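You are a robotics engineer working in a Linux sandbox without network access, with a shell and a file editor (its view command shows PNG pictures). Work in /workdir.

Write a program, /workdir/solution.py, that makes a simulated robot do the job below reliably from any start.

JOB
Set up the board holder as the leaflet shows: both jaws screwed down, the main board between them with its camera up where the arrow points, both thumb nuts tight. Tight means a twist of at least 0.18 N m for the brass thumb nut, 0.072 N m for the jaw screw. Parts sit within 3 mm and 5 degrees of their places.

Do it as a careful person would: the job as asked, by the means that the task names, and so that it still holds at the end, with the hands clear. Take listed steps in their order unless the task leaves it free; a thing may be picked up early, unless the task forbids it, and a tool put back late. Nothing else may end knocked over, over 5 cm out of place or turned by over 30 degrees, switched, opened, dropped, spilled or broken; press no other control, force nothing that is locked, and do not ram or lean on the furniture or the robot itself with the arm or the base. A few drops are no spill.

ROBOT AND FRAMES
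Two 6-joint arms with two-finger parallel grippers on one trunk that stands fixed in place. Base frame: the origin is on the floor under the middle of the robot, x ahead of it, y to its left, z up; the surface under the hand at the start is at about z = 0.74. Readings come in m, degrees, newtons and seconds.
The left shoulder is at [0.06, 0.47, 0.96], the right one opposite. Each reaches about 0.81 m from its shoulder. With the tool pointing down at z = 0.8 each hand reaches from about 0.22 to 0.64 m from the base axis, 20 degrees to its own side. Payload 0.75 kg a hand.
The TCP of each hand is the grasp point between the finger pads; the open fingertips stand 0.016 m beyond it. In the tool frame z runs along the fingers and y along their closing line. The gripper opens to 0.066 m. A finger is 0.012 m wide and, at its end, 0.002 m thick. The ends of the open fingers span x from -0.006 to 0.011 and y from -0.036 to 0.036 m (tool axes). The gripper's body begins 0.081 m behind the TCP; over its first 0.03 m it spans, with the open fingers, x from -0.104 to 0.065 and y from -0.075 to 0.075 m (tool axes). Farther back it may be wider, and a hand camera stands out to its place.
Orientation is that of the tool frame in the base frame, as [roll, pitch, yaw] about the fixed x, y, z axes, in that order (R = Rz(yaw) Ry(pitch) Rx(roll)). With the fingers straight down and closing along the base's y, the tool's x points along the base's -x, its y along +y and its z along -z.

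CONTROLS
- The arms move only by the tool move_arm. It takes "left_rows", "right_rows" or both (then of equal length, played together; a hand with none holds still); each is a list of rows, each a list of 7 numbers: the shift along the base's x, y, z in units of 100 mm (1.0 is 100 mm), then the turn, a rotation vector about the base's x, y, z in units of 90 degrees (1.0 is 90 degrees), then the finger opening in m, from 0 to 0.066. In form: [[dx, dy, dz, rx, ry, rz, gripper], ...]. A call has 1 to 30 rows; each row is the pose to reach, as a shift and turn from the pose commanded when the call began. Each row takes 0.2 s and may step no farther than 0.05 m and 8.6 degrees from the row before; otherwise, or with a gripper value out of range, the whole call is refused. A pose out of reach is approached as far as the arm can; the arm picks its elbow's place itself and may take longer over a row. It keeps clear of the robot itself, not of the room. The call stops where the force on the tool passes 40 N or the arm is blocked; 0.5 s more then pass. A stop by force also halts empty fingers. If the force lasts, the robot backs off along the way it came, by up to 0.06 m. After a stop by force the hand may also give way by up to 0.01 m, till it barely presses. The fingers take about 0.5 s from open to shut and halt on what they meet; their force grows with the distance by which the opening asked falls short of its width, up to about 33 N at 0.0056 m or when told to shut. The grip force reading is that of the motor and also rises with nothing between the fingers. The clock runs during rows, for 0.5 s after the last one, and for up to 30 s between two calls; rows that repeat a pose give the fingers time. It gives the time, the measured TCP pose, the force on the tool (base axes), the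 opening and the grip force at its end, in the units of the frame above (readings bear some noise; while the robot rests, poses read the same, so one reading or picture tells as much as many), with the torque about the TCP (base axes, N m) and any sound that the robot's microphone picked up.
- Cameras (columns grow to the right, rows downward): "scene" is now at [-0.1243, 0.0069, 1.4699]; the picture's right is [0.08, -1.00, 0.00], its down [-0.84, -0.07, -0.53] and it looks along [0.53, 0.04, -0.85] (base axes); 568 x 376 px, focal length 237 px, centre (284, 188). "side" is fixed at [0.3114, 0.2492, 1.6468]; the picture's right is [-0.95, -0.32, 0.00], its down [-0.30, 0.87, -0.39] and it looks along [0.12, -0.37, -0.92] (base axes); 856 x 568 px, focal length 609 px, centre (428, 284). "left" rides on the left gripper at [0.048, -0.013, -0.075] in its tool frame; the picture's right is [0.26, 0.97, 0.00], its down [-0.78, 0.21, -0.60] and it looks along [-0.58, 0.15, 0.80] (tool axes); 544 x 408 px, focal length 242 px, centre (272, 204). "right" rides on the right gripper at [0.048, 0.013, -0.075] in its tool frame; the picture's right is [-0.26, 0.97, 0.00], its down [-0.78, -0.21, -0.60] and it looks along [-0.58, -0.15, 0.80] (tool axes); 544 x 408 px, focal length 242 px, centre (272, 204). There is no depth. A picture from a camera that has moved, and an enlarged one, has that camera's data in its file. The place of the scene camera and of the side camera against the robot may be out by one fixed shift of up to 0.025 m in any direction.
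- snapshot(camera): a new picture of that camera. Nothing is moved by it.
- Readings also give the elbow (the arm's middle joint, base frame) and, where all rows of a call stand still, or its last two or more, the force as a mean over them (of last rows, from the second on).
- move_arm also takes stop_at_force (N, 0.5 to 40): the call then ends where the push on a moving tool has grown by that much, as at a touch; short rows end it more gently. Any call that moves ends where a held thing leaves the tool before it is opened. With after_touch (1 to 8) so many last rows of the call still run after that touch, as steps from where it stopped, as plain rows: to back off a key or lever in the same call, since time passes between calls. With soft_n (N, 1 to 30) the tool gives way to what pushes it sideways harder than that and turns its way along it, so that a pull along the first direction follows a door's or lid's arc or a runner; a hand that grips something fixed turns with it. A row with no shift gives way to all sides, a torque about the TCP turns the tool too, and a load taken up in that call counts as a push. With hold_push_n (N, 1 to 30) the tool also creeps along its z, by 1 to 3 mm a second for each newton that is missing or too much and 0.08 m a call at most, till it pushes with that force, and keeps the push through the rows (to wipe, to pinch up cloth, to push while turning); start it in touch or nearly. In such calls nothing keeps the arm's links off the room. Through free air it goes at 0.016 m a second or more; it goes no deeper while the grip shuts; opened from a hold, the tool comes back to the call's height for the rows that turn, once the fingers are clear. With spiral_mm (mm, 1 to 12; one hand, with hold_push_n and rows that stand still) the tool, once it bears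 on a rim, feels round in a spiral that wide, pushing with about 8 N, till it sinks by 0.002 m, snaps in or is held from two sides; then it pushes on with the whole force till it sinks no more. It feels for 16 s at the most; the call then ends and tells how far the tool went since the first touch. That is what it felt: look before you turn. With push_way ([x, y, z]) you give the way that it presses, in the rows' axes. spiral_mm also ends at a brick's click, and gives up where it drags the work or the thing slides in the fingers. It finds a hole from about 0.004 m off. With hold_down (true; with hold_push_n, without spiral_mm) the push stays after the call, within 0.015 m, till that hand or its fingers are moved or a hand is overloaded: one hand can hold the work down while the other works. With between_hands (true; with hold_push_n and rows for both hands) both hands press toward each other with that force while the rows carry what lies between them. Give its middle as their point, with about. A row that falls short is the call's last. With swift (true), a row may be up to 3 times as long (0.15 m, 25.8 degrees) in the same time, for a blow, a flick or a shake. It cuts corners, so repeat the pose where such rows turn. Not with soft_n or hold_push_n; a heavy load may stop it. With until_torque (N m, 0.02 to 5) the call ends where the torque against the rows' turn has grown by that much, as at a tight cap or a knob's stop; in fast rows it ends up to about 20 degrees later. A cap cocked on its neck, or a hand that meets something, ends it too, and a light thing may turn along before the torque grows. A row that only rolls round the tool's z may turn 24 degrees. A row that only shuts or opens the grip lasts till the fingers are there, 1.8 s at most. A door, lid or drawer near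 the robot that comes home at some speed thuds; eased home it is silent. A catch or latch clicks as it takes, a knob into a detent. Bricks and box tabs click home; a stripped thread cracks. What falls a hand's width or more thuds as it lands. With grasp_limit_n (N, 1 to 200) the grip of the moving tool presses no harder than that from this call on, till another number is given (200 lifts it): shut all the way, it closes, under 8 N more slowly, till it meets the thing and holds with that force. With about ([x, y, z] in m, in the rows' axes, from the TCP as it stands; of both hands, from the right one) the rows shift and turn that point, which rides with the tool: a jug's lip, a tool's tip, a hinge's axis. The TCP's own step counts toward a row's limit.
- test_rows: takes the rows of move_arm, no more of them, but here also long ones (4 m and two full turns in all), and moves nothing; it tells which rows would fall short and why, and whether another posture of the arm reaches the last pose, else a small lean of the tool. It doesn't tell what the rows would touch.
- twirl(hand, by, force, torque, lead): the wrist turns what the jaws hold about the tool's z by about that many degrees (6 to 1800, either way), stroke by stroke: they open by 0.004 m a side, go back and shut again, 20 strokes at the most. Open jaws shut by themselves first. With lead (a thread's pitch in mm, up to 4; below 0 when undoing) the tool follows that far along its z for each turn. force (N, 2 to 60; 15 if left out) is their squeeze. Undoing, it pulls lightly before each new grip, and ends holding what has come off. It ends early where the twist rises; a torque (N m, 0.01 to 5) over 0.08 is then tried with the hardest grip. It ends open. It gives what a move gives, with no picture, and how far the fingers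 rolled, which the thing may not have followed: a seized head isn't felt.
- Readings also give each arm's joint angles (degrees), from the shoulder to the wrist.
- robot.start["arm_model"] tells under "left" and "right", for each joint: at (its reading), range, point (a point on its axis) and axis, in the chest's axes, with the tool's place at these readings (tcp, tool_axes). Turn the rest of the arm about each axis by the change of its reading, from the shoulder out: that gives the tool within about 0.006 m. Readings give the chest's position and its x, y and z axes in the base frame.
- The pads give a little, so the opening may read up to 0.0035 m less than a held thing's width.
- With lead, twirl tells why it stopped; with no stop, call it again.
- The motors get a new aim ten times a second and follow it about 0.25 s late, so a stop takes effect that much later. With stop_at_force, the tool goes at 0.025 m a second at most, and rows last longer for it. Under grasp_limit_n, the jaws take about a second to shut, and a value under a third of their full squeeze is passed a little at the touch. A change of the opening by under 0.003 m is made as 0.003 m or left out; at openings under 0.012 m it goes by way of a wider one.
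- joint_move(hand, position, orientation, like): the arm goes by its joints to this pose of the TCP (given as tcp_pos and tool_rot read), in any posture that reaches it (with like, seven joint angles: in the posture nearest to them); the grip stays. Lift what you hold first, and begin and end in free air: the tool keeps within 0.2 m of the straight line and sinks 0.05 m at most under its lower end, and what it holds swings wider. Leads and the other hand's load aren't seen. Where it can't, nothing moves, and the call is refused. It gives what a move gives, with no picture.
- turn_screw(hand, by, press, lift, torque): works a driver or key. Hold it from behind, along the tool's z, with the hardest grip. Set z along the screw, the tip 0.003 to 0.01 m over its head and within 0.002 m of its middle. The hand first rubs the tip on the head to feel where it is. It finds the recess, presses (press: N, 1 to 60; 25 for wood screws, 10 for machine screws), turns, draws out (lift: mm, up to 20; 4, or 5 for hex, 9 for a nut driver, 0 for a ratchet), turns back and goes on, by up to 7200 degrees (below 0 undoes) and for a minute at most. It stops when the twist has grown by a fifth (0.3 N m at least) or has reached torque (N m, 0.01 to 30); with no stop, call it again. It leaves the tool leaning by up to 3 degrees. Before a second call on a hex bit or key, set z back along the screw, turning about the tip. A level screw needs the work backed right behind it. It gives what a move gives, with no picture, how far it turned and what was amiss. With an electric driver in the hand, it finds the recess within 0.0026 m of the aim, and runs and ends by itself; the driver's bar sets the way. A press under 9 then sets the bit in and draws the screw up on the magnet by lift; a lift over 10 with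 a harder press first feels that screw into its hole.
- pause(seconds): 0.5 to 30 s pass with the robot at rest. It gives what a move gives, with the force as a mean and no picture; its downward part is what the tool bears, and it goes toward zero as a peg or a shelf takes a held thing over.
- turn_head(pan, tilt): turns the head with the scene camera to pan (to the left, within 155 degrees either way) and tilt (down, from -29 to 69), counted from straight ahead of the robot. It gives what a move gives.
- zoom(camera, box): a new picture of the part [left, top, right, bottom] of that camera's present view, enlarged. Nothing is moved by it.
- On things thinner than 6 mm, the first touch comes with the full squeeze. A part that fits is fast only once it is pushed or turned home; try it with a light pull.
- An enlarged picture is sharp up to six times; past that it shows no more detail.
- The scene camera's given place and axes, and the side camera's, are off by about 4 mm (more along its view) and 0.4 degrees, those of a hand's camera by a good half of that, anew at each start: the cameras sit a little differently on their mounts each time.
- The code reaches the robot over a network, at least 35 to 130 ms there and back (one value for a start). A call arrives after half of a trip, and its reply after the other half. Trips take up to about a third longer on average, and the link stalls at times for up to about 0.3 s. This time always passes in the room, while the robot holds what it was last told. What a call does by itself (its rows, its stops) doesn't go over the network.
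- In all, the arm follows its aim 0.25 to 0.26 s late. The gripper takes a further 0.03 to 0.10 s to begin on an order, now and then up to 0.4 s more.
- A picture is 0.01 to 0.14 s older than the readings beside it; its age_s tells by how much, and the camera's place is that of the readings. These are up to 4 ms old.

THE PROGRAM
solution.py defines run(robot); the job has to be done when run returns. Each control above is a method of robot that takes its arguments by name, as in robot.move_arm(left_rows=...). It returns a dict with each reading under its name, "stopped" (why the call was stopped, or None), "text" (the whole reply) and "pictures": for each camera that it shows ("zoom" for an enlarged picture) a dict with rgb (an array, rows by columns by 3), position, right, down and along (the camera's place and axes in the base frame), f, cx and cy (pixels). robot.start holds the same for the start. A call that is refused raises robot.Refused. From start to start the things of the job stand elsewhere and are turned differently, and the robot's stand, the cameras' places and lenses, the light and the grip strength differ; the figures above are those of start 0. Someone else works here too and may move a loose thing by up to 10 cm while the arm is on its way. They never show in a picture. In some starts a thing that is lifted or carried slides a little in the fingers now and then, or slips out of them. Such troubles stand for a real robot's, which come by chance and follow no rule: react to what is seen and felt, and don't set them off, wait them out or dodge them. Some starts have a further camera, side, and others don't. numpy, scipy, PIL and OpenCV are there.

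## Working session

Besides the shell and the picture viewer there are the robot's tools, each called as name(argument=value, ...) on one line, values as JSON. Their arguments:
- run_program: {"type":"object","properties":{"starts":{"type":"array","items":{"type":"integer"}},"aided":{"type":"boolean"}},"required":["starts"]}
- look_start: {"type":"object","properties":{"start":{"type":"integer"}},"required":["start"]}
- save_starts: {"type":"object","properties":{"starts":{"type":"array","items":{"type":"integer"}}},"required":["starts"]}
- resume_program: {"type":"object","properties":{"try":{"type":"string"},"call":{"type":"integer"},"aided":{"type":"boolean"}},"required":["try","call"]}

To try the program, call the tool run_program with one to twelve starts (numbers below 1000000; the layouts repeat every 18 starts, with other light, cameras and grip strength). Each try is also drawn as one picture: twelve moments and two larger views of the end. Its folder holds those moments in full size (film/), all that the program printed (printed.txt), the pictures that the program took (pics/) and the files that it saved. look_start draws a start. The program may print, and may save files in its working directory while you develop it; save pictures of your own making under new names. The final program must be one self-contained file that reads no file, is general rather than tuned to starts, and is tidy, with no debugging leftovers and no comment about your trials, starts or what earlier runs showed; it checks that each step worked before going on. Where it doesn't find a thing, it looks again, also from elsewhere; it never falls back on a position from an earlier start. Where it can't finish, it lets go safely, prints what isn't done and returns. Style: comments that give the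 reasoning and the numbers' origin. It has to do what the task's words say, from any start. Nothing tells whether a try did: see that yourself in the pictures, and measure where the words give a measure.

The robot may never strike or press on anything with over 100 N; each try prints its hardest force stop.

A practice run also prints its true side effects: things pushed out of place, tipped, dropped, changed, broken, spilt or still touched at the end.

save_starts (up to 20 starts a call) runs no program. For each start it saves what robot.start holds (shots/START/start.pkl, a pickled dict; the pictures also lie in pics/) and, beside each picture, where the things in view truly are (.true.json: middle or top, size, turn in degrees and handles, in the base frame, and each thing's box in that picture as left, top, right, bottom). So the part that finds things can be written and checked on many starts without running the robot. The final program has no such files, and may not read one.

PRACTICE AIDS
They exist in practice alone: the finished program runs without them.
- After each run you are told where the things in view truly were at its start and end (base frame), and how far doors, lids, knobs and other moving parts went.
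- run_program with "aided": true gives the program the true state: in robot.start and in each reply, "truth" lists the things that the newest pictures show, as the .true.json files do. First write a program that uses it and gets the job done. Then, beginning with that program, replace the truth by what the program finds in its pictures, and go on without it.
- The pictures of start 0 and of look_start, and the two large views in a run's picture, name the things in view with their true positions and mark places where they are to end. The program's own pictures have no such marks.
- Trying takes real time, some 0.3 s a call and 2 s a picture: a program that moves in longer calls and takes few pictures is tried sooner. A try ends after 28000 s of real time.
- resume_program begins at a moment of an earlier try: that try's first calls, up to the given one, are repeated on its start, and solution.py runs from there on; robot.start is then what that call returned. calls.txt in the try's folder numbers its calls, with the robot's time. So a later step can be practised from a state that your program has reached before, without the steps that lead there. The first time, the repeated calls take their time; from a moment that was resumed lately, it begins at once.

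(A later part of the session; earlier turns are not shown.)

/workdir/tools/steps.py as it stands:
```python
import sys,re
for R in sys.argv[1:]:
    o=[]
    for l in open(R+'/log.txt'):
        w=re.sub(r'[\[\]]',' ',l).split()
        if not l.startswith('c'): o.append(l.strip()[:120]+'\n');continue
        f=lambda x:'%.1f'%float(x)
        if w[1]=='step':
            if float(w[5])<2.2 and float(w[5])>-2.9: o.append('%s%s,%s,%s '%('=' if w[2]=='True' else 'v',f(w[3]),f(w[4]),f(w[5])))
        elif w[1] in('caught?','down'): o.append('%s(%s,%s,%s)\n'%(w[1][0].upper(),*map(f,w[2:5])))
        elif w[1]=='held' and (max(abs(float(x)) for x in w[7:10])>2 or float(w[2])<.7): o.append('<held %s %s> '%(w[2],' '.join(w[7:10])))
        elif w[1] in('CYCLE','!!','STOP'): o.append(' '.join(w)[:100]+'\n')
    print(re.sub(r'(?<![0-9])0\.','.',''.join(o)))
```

View /tmp/a.png

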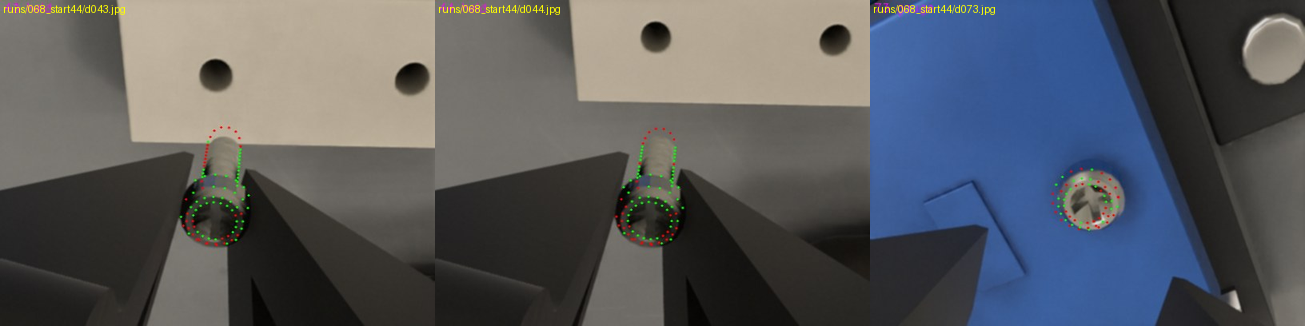

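```bash
cd /workdir; ls; wc -l src/*.py; cat hook.py; cat src/i_job.py
```

```text
__pycache__
build.py
dev.py
final.py
hook.py
pics
resume.txt
runs
shots
solution.py
src
start0
tools
xl.py
   141 src/a_geom.py
   231 src/b_edges.py
   131 src/c_parts.py
   240 src/d_arm.py
   113 src/e_bench.py
   280 src/f_survey.py
   258 src/g_plan.py
   432 src/h_hands.py
   177 src/i_job.py
  2003 total
"""development logging and checkpoints around the source parts"""
exec(open('/workdir/dev.py').read())
import traceback
_n=[0];_log=open('log.txt','w');_t0=time.time();_calls=[0,0.0]
def _fmt(w):
    if isinstance(w,np.ndarray) and w.shape==(6,): w=w*[1,1,1,57.3,57.3,57.3]
    if isinstance(w,np.ndarray): return '['+' '.join('%.2f'%x if abs(w).max()<.9 else '%.1f'%x for x in w.ravel())+']'
    if isinstance(w,(float,np.floating)): return '%.2f'%w
    if isinstance(w,(list,tuple)): return '('+' '.join(map(_fmt,w))+')'
    return str(w)[:300]
def _note(self,*words,view=None,things=()):
    if words[0]=='survey': words=('survey',' '.join('%s(%d,%d,%d)'%(n[-3:],*p) for n,p in words[1]))
    line=' '.join(map(_fmt,words))
    if view is not None:
        _n[0]+=1;line+=' #%d'%_n[0]
        im=draw(view,[(t.shape,inv(view.camera)@p,self.hiders(view,t)) for t,p in things],text='%d %s'%(_n[0],words[0]))
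        Image.fromarray(im).save('d%03d.jpg'%_n[0],quality=88)
    _log.write('c%d %s\n'%(_calls[0],line));_log.flush()
Planner.note=_note
_call=Bench.call
def call(self,control,**a):
    r=_call(self,control,**a);_calls[0]+=1;_calls[1]=r.get('clock',_calls[1]);globals()['LAST']=r
    if r.get('stopped') and 'torque' not in r['stopped']: _note(self,'STOP',r['stopped'])
    if 'truth' in r: globals()['TRUTH']=r['truth']
    return r
Bench.call=call
_reg=Bench.register
def register(self,view,span=0):
    old=view.arm.pose;g=_reg(self,view,span);self.note('reg',view.arm.side[0],g,gap(view.arm.pose,old),HL(view.arm.pose),**({} if g else dict(view=view,things=[(self.holder,self.holder.pose)])));return g
Bench.register=register
def _save(self,name,args):
    dump('ck%d_%s.pkl'%(_calls[0],name),(self,name,args,_calls[0]),self.robot)
def _wrap(name):
    f=getattr(Job,name)
    def g(self,*a,**k):
        self.note('==',name,*[x.side if isinstance(x,Arm) else x.shape.name if isinstance(x,Thing) else x.name if isinstance(x,Shape) else HL(a[1].pose@x.pose) if isinstance(x,Grasp) else x.pose[:3,3] if isinstance(x,Seat) else x for x in a],'t=%d/%d'%(_calls[1],time.time()-_t0))
        if name in('mount','put','tighten'): _save(self,name,a)
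        try: return f(self,*a,**k)
        except Trouble as e: self.note('!!',name,e);raise
    setattr(Job,name,g)
for _m in('mount','pick','put','tighten','calibrate','sits','scan'): _wrap(_m)
_run=run
def run(robot):
    try:
        if robot.start.get('clock',1)==0: _run(robot)
        else:
            path=open('/workdir/resume.txt').read().strip()
            job,name,args,_calls[0]=undump(path,robot)
            if os.path.exists('/workdir/probe.py'):
                exec(open('/workdir/probe.py').read(),globals());probe(job,*args)
            else:
                if name=='tighten': job.tighten(*args);job.todo.pop(0)
                job.finish()
    except BaseException: s=traceback.format_exc();_log.write(s);print(s[-350:])
    _log.write('end t=%d/%d\n'%(_calls[1],time.time()-_t0));_log.flush()
_drive=Arm.drive;_moves=open('moves.txt','w')
def drive(self,angles,grips=None,pressing=False,**o):
    q0,g0,l0=self.q,self.goal,self.lag
    r=_drive(self,angles,grips,pressing,**o)
    _moves.write(json.dumps([_calls[0],self.side,bool(pressing),bool(r['stopped']),len(angles),bool(self.held)]+[np.round(deg(v),3).tolist() for v in(q0,g0,l0,self.goal,self.lag,self.q,self.play(self.q))]+[self.twist])+'\n');_moves.flush()
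    return r
Arm.drive=drive
if os.path.exists('/workdir/steps.py'): exec(open('/workdir/steps.py').read())


# ----------------------------------------------------------------------------------------------
# The job, in the leaflet's order
# ----------------------------------------------------------------------------------------------

# Each step is a part and the end of the holder that it goes to: 1 where the arrow points, or -1.
STEPS = [(JAW, -1), (JAW, 1), (SCREW, 1), (SCREW, -1), (BOARD, 0), (NUT, -1), (NUT, 1)]
GAZES = [(0, 52), (-14, 46), (14, 58), (0, 40)]   # the head's pan and tilt, in degrees


class Job(Hands):
    def __init__(self, robot):
        super().__init__(robot)
        self.todo = list(STEPS)

    def look_round(self, shape):
        """The loose parts of a shape. It looks with the head first, then with each hand's camera."""
        def found():
            return [thing for thing in self.loose if thing.shape is shape]

        for arm in self.arms:
            self.park(arm)
        for gaze in GAZES:
            chart = self.overview(*gaze)
            if self.holder is None and self.find_holder(chart):
                chart = self.overview(*gaze)
            if self.holder and (self.leaflet or self.find_leaflet(chart)):
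                self.survey(chart)
                if self.earlier:
                    self.search(chart, shape, fallen=True)
                self.note("survey", [(thing.shape.name, thing.middle.round()) for thing in self.loose])
                if found():
                    return found()
        if not self.leaflet:
            raise Trouble("the holder and its leaflet aren't in view")
        for arm in self.arms:
            self.ready(arm)
            for y in (200, 0, -130):
                self.scan(arm, shape, self.holder.pose[:3, 3] + (0, arm.sign * y, 0))
                if found():
                    return found()
        raise Trouble("no loose %s is in view" % shape.name)

    def scan(self, arm, shape, point):
        """Searches the mat round a point from above, where the head can't see behind the holder."""
        poses = self.outlooks(arm, point, 230, rad([0, 40, -40, 80, -80]))
        if poses:
            self.travel(arm, poses[0], OPEN)
            chart = Chart(self.picture(arm))
            for thing in self.things:
                chart.cover(thing, 1)
            for kind in (BLOCK, SCREW) if shape is SCREW else (shape,):
                self.search(chart, kind)
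            if shape is not SCREW:
                self.search(chart, shape, fallen=True)

    def seat(self, shape, end):
        H = self.holder.pose
        if shape is JAW:
            return Seat(JAW, H @ flat(end * JAW_X, 0, PLATE, np.pi * (end < 0)), self.holder,
                        STUD_TOP - PLATE, (STUD_X - JAW_X, 0, 0))
        if shape is SCREW:
            return self.hole(max(self.fitted[:2], key=lambda jaw: end * (inv(H) @ jaw.pose)[0, 3]))
        if shape is BOARD:
            return Seat(BOARD, H @ shift(z=DECK), self.holder, BRACKET)
        return Seat(NUT, H @ shift(end * STUD_X, 0, NUT_START), self.holder, STUD_TOP - NUT_START)

    def sits(self, arm, thing, seat):
        """Looks whether the part that was let go sits as it should. If it lies askew, it stays a
        loose part, to be taken again; if it isn't there, it has to be searched for."""
        shape = thing.shape
        due = flat(*seat.pose[:3, 3], yaw_of(thing.pose)) if shape in (SCREW, NUT) else seat.pose
        # Sideways and upward in mm, and tilt in degrees. A jaw on a rail tilts by 3.8 degrees and a
        # board on a bracket by 2.3; the jaw's screw hole has to lie over the plate's.
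        aside, high, tilt = {JAW: (1.1, 1.6, 2.2), BOARD: (2.5, 1.2, 1.9), NUT: (1.6, 3.5, 7), SCREW: (1.8, 6, 8)}[shape]
        point = (HOLE_X - JAW_X, 0, 0) if shape is JAW else (0, 0, 0)
        for again in range(3):
            if again:   # from higher up, more of the holder shows
                self.check(arm, arm.go(lifted(arm.pose, 20)))
            seen = self.gauge(arm, thing, due, 1.5 + again, 0.04)
            if seen.good:
                thing.pose, thing.base = seen.place, seat.guide
                off = carry(seen.place, point) - carry(due, point)
                if norm(off[:2]) < aside and off[2] < high and deg(tilt_of(seen.place)) < tilt:
                    thing.pose = flat(*seen.place[:2, 3], due[2, 3], yaw_of(seen.place)) if shape is JAW else due
                    return
        raise Trouble("it sits askew" if thing.base else "it isn't to be seen in its place")

    def leg(self, shape, seat):
        """Takes a loose part to the seat and returns it, or only to a halt if no hand reaches both."""
        things = self.look_round(shape)
        mounted = [thing for thing in things if thing.base in [self.holder, *self.fitted]]
        if mounted or shape is not SCREW:   # the one that is on the holder already, or on the seat's side
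            things = [max(mounted or things, key=lambda thing: thing.pose[1, 3] * (seat.pose - self.holder.pose)[1, 3])]
        for _ in range(6):   # what a hand's camera finds may call for another plan
            thing, arm, grasp, alias, to = self.plan(things, seat)
            thing.pose = aliases(shape, thing.pose)[alias]
            if not arm.calibrated:
                self.calibrate(arm)
            elif self.approach(arm, thing, grasp):
                break
        else:
            raise Trouble("no plan for it holds")
        self.earlier = self.chart
        if not self.pick(arm, thing, grasp) and to.guide:
            raise Trouble("it doesn't sit in the fingers as it should")
        self.put(arm, to)
        self.let_go(arm)
        if to.guide:
            self.sits(arm, thing, to)
        if to is seat:
            self.loose.remove(thing)
            self.fitted.append(thing)
            return thing

    def recover(self):
        """Lays down on the mat whatever a hand holds, and gets the hands clear."""
        for arm in self.arms:
            if not arm.parked:
                arm.ease()
            if arm.held:
                halts = [halt for halt in self.halts(arm.held) if not halt.guide]
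                self.put(arm, min(halts, key=lambda halt: halt.cost + self.way_in(arm, halt)[0]))
                self.let_go(arm)
            elif arm.grip == 0:
                self.let_go(arm)
            self.rise(arm)

    def persist(self, what, step, tries):
        """Repeats a step, clearing up after each mishap, till it gives a result or keeps failing alike."""
        troubles, self.mishaps = [], []
        while tries and not (len(troubles) > 5 and len(set(troubles[-6:])) == 1):
            tries -= 1
            try:
                self.recover()
                result = step()
                if result:
                    return result
            except Trouble as trouble:
                troubles.append(str(trouble))
                self.mishaps += [(arm, arm.pose) for arm in self.arms if not arm.parked]
                print("The %s: %s." % (what, trouble))
        raise Trouble("the %s can't be done" % what)

    def tighten(self, thing):
        Turning(self, thing).tighten()
        return True

    def mount(self, shape, end):
        thing = self.persist(shape.name, lambda: self.leg(shape, self.seat(shape, end)), 14)
        if shape in (SCREW, NUT):
            self.persist(shape.name, lambda: self.tighten(thing), 3)

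    def finish(self):
        try:
            if self.leaflet is None:
                self.persist("first look", lambda: self.look_round(JAW), 2)
            while self.todo:
                self.mount(*self.todo[0])
                self.todo.pop(0)
        except Trouble as trouble:
            print("Giving up, as %s. Not done: %s." % (trouble, ", ".join(shape.name for shape, _ in self.todo)))
        for arm in self.arms:
            try:
                self.persist("clearing away", lambda: self.park(arm) or True, 3)
            except Trouble:
                print("The %s arm isn't parked." % arm.side)

    def work(self):
        for arm in self.arms:
            self.find_fingers(arm, arm.lens, (24, 12, 6, 3, 2))
        self.finish()


def run(robot):
    Job(robot).work()
```

```bash
cd /workdir; cat src/e_bench.py src/f_survey.py
```

```text
# ----------------------------------------------------------------------------------------------
# The bench: what lies where, and looking at it
# ----------------------------------------------------------------------------------------------

AGREE = 0.68   # share of a shape's edges that must show; a right fit has 0.75 to 1, a wrong one 0.5


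class Thing:
    def __init__(self, shape, pose, base=None):
        self.shape, self.pose, self.base = shape, pose, base   # base: the thing that it stands in

    @property
    def middle(self):
        return carry(self.pose, self.shape.solids[0].middle)


def reaches(view, mm, distance):
    """Shrinking searches, in pixels, that begin with so many mm at this distance."""
    first = max(4.0, mm * view.f / distance)
    return np.geomspace(first, 2, int(np.log2(first)) + 2).round()


def zoom_box(lens, P, size):
    """The box of a picture that holds so many mm round P (camera axes); None for all of it."""
    scale = np.clip(lens.size[1] / lens.f * P[2] / size, 1, 6)
    half = lens.size / scale / 2
    middle = np.clip(lens.pixel(P), half, lens.size - half)
    return np.r_[middle - half, middle + half].round().astype(int).tolist() if scale > 1.15 else None


class Bench:
    def __init__(self, robot):
        self.robot, self.holder = robot, None
        self.fitted, self.loose, self.clutter = [], [], []   # on the holder; to be fetched; in the way
        self.arms = [Arm(self, side) for side in ("left", "right")]
        self.head, self.head_shift = None, np.eye(4)

    @property
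    def things(self):
        return [self.holder] * bool(self.holder) + self.fitted + self.loose + self.clutter

    def call(self, control, **arguments):
        try:
            reply = getattr(self.robot, control)(**arguments)
        except self.robot.Refused as refusal:
            raise Trouble("a call was refused: %s" % refusal) from None
        for arm in self.arms if "left_tcp_pos" in reply else ():
            arm.read(reply)
        return reply

    def shoot(self, camera, box):
        if box is None:
            return View(self.call("snapshot", camera=camera)["pictures"][camera])
        return View(self.call("zoom", camera=camera, box=box)["pictures"]["zoom"])

    def picture(self, arm, point=None, size=0.0):
        """What a hand's camera sees (or without arm, the head's), enlarged round the point."""
        if arm is None:
            P = carry(inv(self.head_shift @ self.head.told), point)
            view = self.shoot("scene", zoom_box(self.head, P, size))
            view.told = self.head_shift @ view.told
            return view
        view = self.shoot(arm.side, None if point is None else
                          zoom_box(arm.lens, carry(inv(arm.pose @ arm.eye), point), size))
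        view.arm = arm
        view.blockers = [(solid, inv(arm.eye), 0.5) for solid in gripper(round(arm.width))[:4]]
        return view

    def hiders(self, view, but):
        back = inv(view.camera)
        return [(solid, back @ thing.pose, 1.2) for thing in [self.holder, *self.fitted, *self.loose]
                if thing and thing is not but for solid in thing.shape.solids]

    def register(self, view, span=0):
        """Fits the holder in a hand's picture and teaches the arm by it. Tells whether it fitted."""
        arm, place = view.arm, self.holder.pose
        guess, hiders = inv(view.camera) @ place, self.hiders(view, self.holder)
        H = np.kron(np.eye(2), view.camera[:3, :3].T) @ arm.sensitivity(place[:3, 3])
        prior = guess, np.linalg.inv(4 * H @ arm.P @ H.T)
        if span:
            seen = seek(view, HOLDER, guess, span, prior, hiders)
        else:
            seen = fit(view, HOLDER, guess, reaches(view, 3.0, 110), prior, hiders)
        good = seen.share > AGREE and seen.count > (50 if span else 25)
        if good:
            arm.learn(seen, place)
        return good

    def match(self, view, thing, mm, turn, wide=0.0, axes=None, pose=None):
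        """Fits a thing that lies within about so many mm and radians, along and about these axes,
        of where it is thought to be; with wide, it is first sought that many mm around."""
        back, pose = inv(view.camera), thing.pose if pose is None else pose
        guess, hiders = back @ pose, self.hiders(view, thing)
        axes = back @ (shift(*pose[:3, 3]) if axes is None else axes)
        lever = about(guess[:3, 3], axes[:3, 3])
        prior, distance = (guess, lever.T @ spread(mm, turn, axes[:3, :3]) @ lever), max(guess[2, 3], 60)
        if wide:
            seen = seek(view, thing.shape, guess, min(120, wide * view.f / distance), prior, hiders)
        else:
            seen = fit(view, thing.shape, guess, reaches(view, 1.5 * np.max(mm), distance), prior, hiders)
        seen.view, seen.place, seen.good = view, view.camera @ seen.pose, seen.share > AGREE and seen.count > 20
        return seen

    def relocate(self, thing, pose):
        """Moves a thing, and with it what stands in it."""
        for other in self.loose:
            if other.base is thing:
                other.pose = pose @ inv(thing.pose) @ other.pose
        thing.pose = pose

    def recognise(self, view, thing, guesses, mm, turn, axes=None):
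        """The best fit from several guesses at a thing's pose."""
        return max((self.match(view, thing, mm, turn, axes=axes, pose=guess) for guess in guesses), key=Fit.worth)
# ----------------------------------------------------------------------------------------------
# The survey: coloured patches in a view from above, each checked by fitting its shape
# ----------------------------------------------------------------------------------------------

AREA = (150.0, 950.0), (-560.0, 480.0)   # the bench in front of the robot, in x and y
CELL = 2.0                               # mm a pixel of the chart
LEAFLET_LEAN, LEAFLET_HIGH = rad(25), 310.0
COUNT = {JAW: 2, SCREW: 2, BOARD: 1, NUT: 2, BLOCK: 1}
LYING = np.arctan((HEAD_R - SHANK_R) / SHANK)   # a lying screw rests on its head's rim and its tip


def disc(mm):
    return cv2.getStructuringElement(cv2.MORPH_ELLIPSE, (2 * round(mm / CELL) + 1,) * 2)


def opened(mask, mm):
    return cv2.morphologyEx(mask.astype(np.uint8), cv2.MORPH_OPEN, disc(mm)) > 0


def prism(xy, high):
    s = Shape()
    hull = np.float32([xy - 1, xy + 1, xy + (1, -1)]).reshape(-1, 2)
    s.solids.append(Solid([[*p, z] for p in cv2.boxPoints(cv2.minAreaRect(hull)) for z in (TABLE, TABLE + high)]))
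    return Thing(s, np.eye(4))


def cast(eye, points, z):
    """Where points appear on the level z to an eye."""
    return eye[:2] + (points[:, :2] - eye[:2]) * (eye[2] - z) / np.maximum(eye[2] - points[:, 2:], 30)


def lying(x, y, toward, z=TABLE + 3.7):
    """The pose of a screw that lies with its middle at x, y and its head toward this bearing."""
    return flat(x, y, z, toward) @ frame(exp([0, np.pi / 2 - LYING, 0])) @ shift(z=-(SHANK + HEAD) / 2)


class Chart:
    """A picture redrawn as from straight above. Its colours are counted against the grey mat's,
    fitted as a smooth surface, so that neither the light nor the camera's colour cast matters."""

    def __init__(self, view):
        self.view, self.level, self.covers = view, TABLE + 6, []
        x, y = np.meshgrid(*(np.arange(*ends, CELL) for ends in AREA))
        P = carry(inv(view.camera), np.stack([x, y, 0 * x + self.level], -1))
        self.open = view.shows(P.reshape(-1, 3)).reshape(x.shape)
        shade = np.log(view.colour(view.pixel(P)) + 8)
        u, v = (x - 500) / 400, y / 400
        terms = np.stack([u ** 0, u, v, u * u, u * v, v * v], -1)
        mat = np.median(shade[self.open & (np.abs(x - 460) < 130) & (np.abs(y + 30) < 330)], 0) + 0 * shade
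        for near in (0.16, 0.12, 0.1, 0.1):
            bare = self.largest(self.open & (norm(shade - mat, axis=-1) < near * np.sqrt(3))
                                & (np.ptp(shade - mat, axis=-1) < 0.1))
            mat = terms @ np.linalg.lstsq(terms[bare][::7], shade[bare][::7], rcond=None)[0]
        self.mat = np.zeros(x.shape, np.uint8)
        cv2.fillConvexPoly(self.mat, cv2.convexHull(np.argwhere(bare)[:, ::-1].astype(np.int32)), 1)
        ratio, inside = np.exp(shade - mat), cv2.erode(self.mat, disc(4)) > 0
        r, g, b = np.moveaxis(ratio / ratio.sum(-1, keepdims=True), -1, 0)
        self.light = light = ratio.mean(-1).astype(np.float32)
        self.gold = (r - b > 0.2) & (g - b > 0.1) & (cv2.dilate(self.mat, disc(60)) > 0)
        self.blue, self.green, self.red, self.white, self.dark = (mask & inside for mask in (
            b - r > 0.2, (2 * g - r - b > 0.13) & (g > b), (r - g > 0.2) & (g - b < 0.1),
            (light > 1.08) & (np.abs(r - b) < 0.1), light < 0.62))
        self.glint = np.abs(light - cv2.medianBlur(cv2.medianBlur(light, 5), 5)) * inside

    @staticmethod
    def largest(mask):
        _, labels, stats, _ = cv2.connectedComponentsWithStats(opened(mask, 4).astype(np.uint8))
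        if len(stats) < 2:
            raise Trouble("the mat isn't in view")
        return labels == 1 + stats[1:, cv2.CC_STAT_AREA].argmax()

    @staticmethod
    def cells(xy):
        """The rows and columns of points of the chart."""
        return tuple(((xy - [AREA[0][0], AREA[1][0]]) / CELL).round().astype(np.int32).T[::-1])

    def patches(self, mask, least, most, close=0.0, upon=()):
        """The x, y of the pixels of each patch with an area in this range, the largest first. What
        known things cover is left out, but for those that a part may lie upon."""
        for thing, covered in self.covers:
            mask = mask if thing in upon else mask & ~covered
        mask = cv2.morphologyEx((mask & self.open).astype(np.uint8), cv2.MORPH_CLOSE, disc(close))
        _, labels, stats, _ = cv2.connectedComponentsWithStats(mask)
        areas = stats[:, cv2.CC_STAT_AREA] * CELL ** 2
        return [np.argwhere(labels == k)[:, ::-1] * CELL + [AREA[0][0], AREA[1][0]]
                for k in np.argsort(-areas) if k and least < areas[k] < most]

    def raised(self, xy, z):
        """Where points of the chart truly are if they lie at the height z."""
        eye = self.view.camera[:3, 3]
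        return eye[:2] + (xy - eye[:2]) * (eye[2] - z) / (eye[2] - self.level)

    def cover(self, thing, margin):
        """Takes what a known thing hides out of the search."""
        mask = np.zeros(self.open.shape, np.uint8)
        for solid in thing.shape.solids:
            xy = cast(self.view.camera[:3, 3], carry(thing.pose, solid.points), self.level)
            cv2.fillConvexPoly(mask, cv2.convexHull(np.column_stack(self.cells(xy)[::-1])), 1)
        self.covers.append((thing, cv2.dilate(mask, disc(margin)) > 0))


def extent(xy):
    """The middle of a patch and the bearing of its long sides."""
    box = cv2.boxPoints(cv2.minAreaRect(xy.astype(np.float32)))
    along = max(box[1] - box[0], box[2] - box[1], key=norm)
    return box.mean(0), np.arctan2(along[1], along[0])


class Surveyor(Bench):
    leaflet = chart = earlier = None   # the head's last chart, and the one from before the last lift

    def overview(self, pan, tilt):
        self.call("turn_head", pan=pan, tilt=tilt)
        self.head = self.shoot("scene", None)
        return Chart(self.picture(None, np.array([450, -40, TABLE]), 700))

    def find_holder(self, chart):
        """The holder is the dark plate with an orange arrow on it. Its fit also tells how far the
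        head's camera is off in height; its place then defines the frame that all else goes by."""
        around = cv2.blur(chart.dark.astype(np.float32), (30, 30)) > 0.5
        for xy in chart.patches(chart.gold & around, 120, 700):
            x, y = chart.raised(xy.mean(0), TABLE + PLATE)
            holder, view = Thing(HOLDER, None), self.picture(None, np.array([x, y, TABLE]), 220)
            guesses = [flat(x, y, TABLE, yaw) for yaw in rad(np.arange(0, 360, 10))]
            seen = self.recognise(view, holder, guesses, (10, 10, 15), (0.007, 0.007, 0.1))
            if seen.good:
                self.head_shift = shift(z=TABLE - seen.place[2, 3]) @ self.head_shift
                self.holder = Thing(HOLDER, flat(*seen.place[:2, 3], TABLE, yaw_of(seen.place)))
                return True
        return False

    def find_leaflet(self, chart):
        """The leaflet is the big white patch behind the holder; its near edge stands on the bench."""
        for xy in chart.patches(opened(chart.white, 2), 1e4, 1e6, 6):
            hull = cv2.approxPolyDP(cv2.convexHull(xy.astype(np.float32)), 6, True)[:, 0]
            a, b = max(zip(hull, np.roll(hull, -1, 0)), key=lambda e: e[0][1] - e[1][1] - abs(e[0][0] - e[1][0]))
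            a, b = chart.raised(np.array([a, b]), TABLE)
            if norm(a - b) > 150 and abs((a + b)[1] / 2 - self.holder.pose[1, 3]) < 250:
                s, half = Shape(), norm(a - b) / 2 + 5
                back, top = LEAFLET_HIGH * np.sin(LEAFLET_LEAN), LEAFLET_HIGH * np.cos(LEAFLET_LEAN)
                s.solids.append(Solid([[x, y, z] for x, z in ((-3, 0), (back, top), (back + 40, 0)) for y in (-half, half)]))
                self.leaflet = Thing(s, flat(*(a + b) / 2, TABLE, np.arctan2(b[0] - a[0], a[1] - b[1])))
                return True
        return False

    def silhouette(self, view, thing, span):
        """Seeks a lying screw within span mm. Its edges hardly show against the grey, but it is
        rough with thread and highlights where the mat and its shadows are smooth."""
        middle, eye = carry(thing.pose, UP * (SHANK + HEAD) / 2), view.camera[:3, 3]
        cell = max(0.3, 0.8 * norm(middle - eye) / view.f)
        n, steps = round(20 / cell), np.arange(-span - 20, span + 20, cell)
        x, y = np.meshgrid(middle[0] + steps, middle[1] + steps)
        P = carry(inv(view.camera), np.stack([x, y, 0 * x + middle[2]], -1))
        shown = view.shows(P.reshape(-1, 3), self.hiders(view, thing)).reshape(x.shape)
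        shown = cv2.erode(shown.astype(np.uint8), np.ones((5, 5))) > 0
        light = np.log(view.colour(view.pixel(P)).sum(-1) + 60)
        levels = np.clip((light - 4.5) * 110, 0, 255).astype(np.uint8)
        # Of the two measures, the median's is blind to straight edges and the mean's to broad patches.
        detail = np.minimum(*(cv2.GaussianBlur(np.abs(rest), (0, 0), 0.8) for rest in (
            light - cv2.GaussianBlur(light, (0, 0), 1.0), (levels - 1.0 * cv2.medianBlur(levels, 7)) / 110)))
        grain = 2 * np.median(detail)
        detail = cv2.morphologyEx(detail, cv2.MORPH_CLOSE, np.ones((5, 5)))
        rough = np.float32((np.clip((detail - grain - 0.003) / (grain + 0.004), 0, 1) - 0.5) * shown)
        fits = []
        for yaw in rad(np.arange(0, 360, 5)):
            inside = np.zeros((2 * n + 1,) * 2, np.uint8)
            for solid in SCREW.solids:
                xy = cast(eye, carry(lying(*middle[:2], yaw, middle[2]), solid.points), middle[2]) - middle[:2]
                cv2.fillConvexPoly(inside, cv2.convexHull(np.int32(xy / cell + n + 0.5)), 1)
            inside = cv2.dilate(inside, np.ones((3, 3)))
            around = cv2.dilate(inside, disc(3 * CELL / cell))
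            _, score, _, (column, row) = cv2.minMaxLoc(
                cv2.matchTemplate(rough, np.float32((4.0 * inside - 2.0 * around) / around.sum()), cv2.TM_CCORR))
            fits.append(Fit(lying(x[0, column + n], y[row + n, 0], yaw, middle[2]), share=score))
        seen = max(fits, key=lambda seen: seen.share)
        seen.view, seen.place, seen.good = view, seen.pose, seen.share > 0.6
        return seen

    @staticmethod
    def guesses(shape, chart, xy):
        """Poses to start a fit from, for a patch; and by how many mm and radians they may be off."""
        middle, bearing = extent(xy)
        x, y = chart.raised(middle, TABLE + (4 if shape is SCREW else shape.solids[0].middle[2]))
        round_about, level = rad(np.arange(0, 360, 15)), ((5, 5, 2), (0.01, 0.01, 0.15))
        if shape is JAW:
            return [flat(x, y, TABLE, yaw) for yaw in round_about], *level
        if shape is BOARD:   # flat on the mat, on its rest, or propped up against that
            return [flat(*chart.raised(middle, TABLE + z), TABLE + z, bearing + yaw) @ frame(exp([rad(roll), 0, 0]))
                    for yaw in (0, np.pi) for z, roll in ((0, 0), (REST_HIGH, 0), (7, 17), (7, -17))], (6, 6, 4), (0.15,) * 3
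        if shape is SCREW:
            return [lying(x, y, bearing)], *level
        return [flat(x + dx, y, TABLE, bearing + yaw) for dx in (-5, 0, 5)
                for yaw in ((-0.15, 0, 0.15) if shape is BLOCK else (0,))], *level

    def tumbles(self, shape, chart, xy):
        """The same for a part that has fallen on or against the holder."""
        middle, centre = extent(xy)[0], shape.solids[0].middle
        half = 3.7 if shape is SCREW else centre[2]
        for z in np.arange(TABLE + DECK + 12, TABLE + half, -1):   # along the ray till it would rest on something
            point = np.r_[chart.raised(middle, z), z]
            if any(solid.distance(carry(inv(thing.pose), point)) < half
                   for thing in [self.holder, *self.fitted] for solid in thing.shape.solids[:1]):
                break
        if shape is SCREW:   # lying there, or else standing in a hole close by
            holes = [self.holder.pose @ shift(x, 0, PLATE - 0.8) for x in (-HOLE_X, HOLE_X)]
            return [lying(*point[:2], 0, z + 0.5)] + [hole for hole in holes if norm((hole[:3, 3] - point)[:2]) < 15], 1, 0.02
        yaws = (0,) if shape is NUT else rad(np.arange(0, 360, 15))
        tilts = np.vstack([ring(0, 0, 0, rad(tilt), n) for tilt, n in ((0, 1), (15, 5), (32, 8))])
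        return [frame(exp(tilt) @ exp(UP * yaw), point) @ shift(*-centre) for yaw in yaws for tilt in tilts], 6, (0.2,) * 3

    def identify(self, chart, shape, patches, wanted, fallen):
        """Looks closely at each patch; the best fits join the loose things."""
        found = []
        for xy in patches if wanted > 0 else ():
            guesses, mm, turn = (self.tumbles if fallen else self.guesses)(shape, chart, xy)
            thing = Thing(shape, guesses[0], self.holder if fallen else None)
            view = self.picture(chart.view.arm, thing.middle, 150)
            seen = self.recognise(view, thing, guesses[-1:] if shape is SCREW else guesses, mm, turn)
            if shape is SCREW and not (seen.good and tilt_of(seen.place) < 0.2):
                seen = self.silhouette(view, thing, 8)
            thing.pose = seen.place if fallen else self.grounded(seen, shape)
            filled = self.holes(view, thing) if shape is BLOCK else []
            if seen.share > 0.6 and filled is not None:
                found.append((seen.share, thing, filled))
        for _, thing, filled in sorted(found, key=lambda entry: -entry[0]):
            if wanted and all(norm(thing.middle - other.middle) > 8 for other in self.loose if other.shape is shape):
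                self.loose += [thing] + [Thing(SCREW, thing.pose @ shift(x, 0, BLOCK_SEAT), thing) for x in filled]
                chart.cover(thing, 3)
                wanted -= 1

    @staticmethod
    def grounded(seen, shape):
        """A fit is least sure of the distance: a part on the mat is slid along the line of sight till
        it touches the mat. Only the board may lie higher, on its rest."""
        ray = seen.place[:3, 3] - seen.view.camera[:3, 3]
        low = lowest(shape.solids, seen.place) - TABLE
        floor = REST_HIGH * (shape is BOARD and low > REST_HIGH / 2 and tilt_of(seen.place) < 0.07)
        return shift(*ray * (floor - low) / ray[2]) @ seen.place

    @staticmethod
    def holes(view, block):
        """Which of the block's holes have a screw; None if it has no holes, as the board's rest."""
        def light(x, z):
            P = np.vstack([ring(x, 0, z, r) for r in (0.7, 2, 3.3)])
            return view.colour(view.pixel(carry(inv(view.camera) @ block.pose, P))[None]).sum(-1)
        white, places = np.median(light(0, BLOCK_HIGH)), (-BLOCK_X, BLOCK_X)
        if all(light(x, BLOCK_HIGH).min() < 0.7 * white for x in places):
            return [x for x in places if (light(x, BLOCK_SEAT + SHANK + HEAD) < 0.8 * white).mean() > 0.2]

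    def search(self, chart, shape, fallen=False):
        """Looks for the missing parts of a shape among the patches of their colour and size (in mm2)."""
        upon = [thing for thing in [self.holder, *self.fitted] if thing.shape is not shape] * fallen
        if shape is SCREW:   # a lying one: anything small that stands out from the mat, or is new on the holder
            odd = np.abs(chart.light - self.earlier.light) if fallen else chart.glint
            patches = [xy for xy in chart.patches(odd > 0.09, 16, 500, 4, upon) if np.ptp(xy, axis=0).max() < 36]
            patches.sort(key=lambda xy: -odd[chart.cells(xy)].sum())
        else:   # the board's green is cut up by its shields, so wider gaps are closed
            patches = chart.patches(*{JAW: (chart.blue, 1200, 6000, 6), NUT: (chart.gold, 250, 1500, 2),
                                      BOARD: (chart.green, 1000, 7000, 18), BLOCK: (chart.white, 900, 4500, 6)}[shape], upon)
        missing = COUNT[shape] - sum(thing.shape is shape for thing in self.fitted + self.loose)
        self.identify(chart, shape, patches[:4], missing, fallen)

    def survey(self, chart):
        """Finds the loose parts anew, and what else lies about."""
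        self.loose = [thing for thing in self.loose if thing.base in [self.holder, *self.fitted]]
        self.clutter, self.chart = [self.leaflet], chart
        for thing in self.things:
            chart.cover(thing, 3)
        for shape in (JAW, NUT, BOARD, BLOCK):
            self.search(chart, shape)
        # The driver stays where it is: a red and black handle 34 thick, with a bright shaft.
        thick = opened(chart.red | chart.dark, 6)
        for xy in chart.patches(chart.red | chart.dark | (chart.glint > 0.12), 900, 6000, 4):
            cells, xy = chart.cells(xy), chart.raised(xy, TABLE + 17)
            if chart.red[cells].any() and thick[cells].any():
                self.clutter += [prism(xy[thick[cells]], 34), prism(xy, 19)]
        self.clutter += [prism(xy, 11) for xy in chart.patches(chart.white, 150, 3000, 4)]
        for thing in self.clutter:
            chart.cover(thing, 3)
        self.search(chart, SCREW)
```

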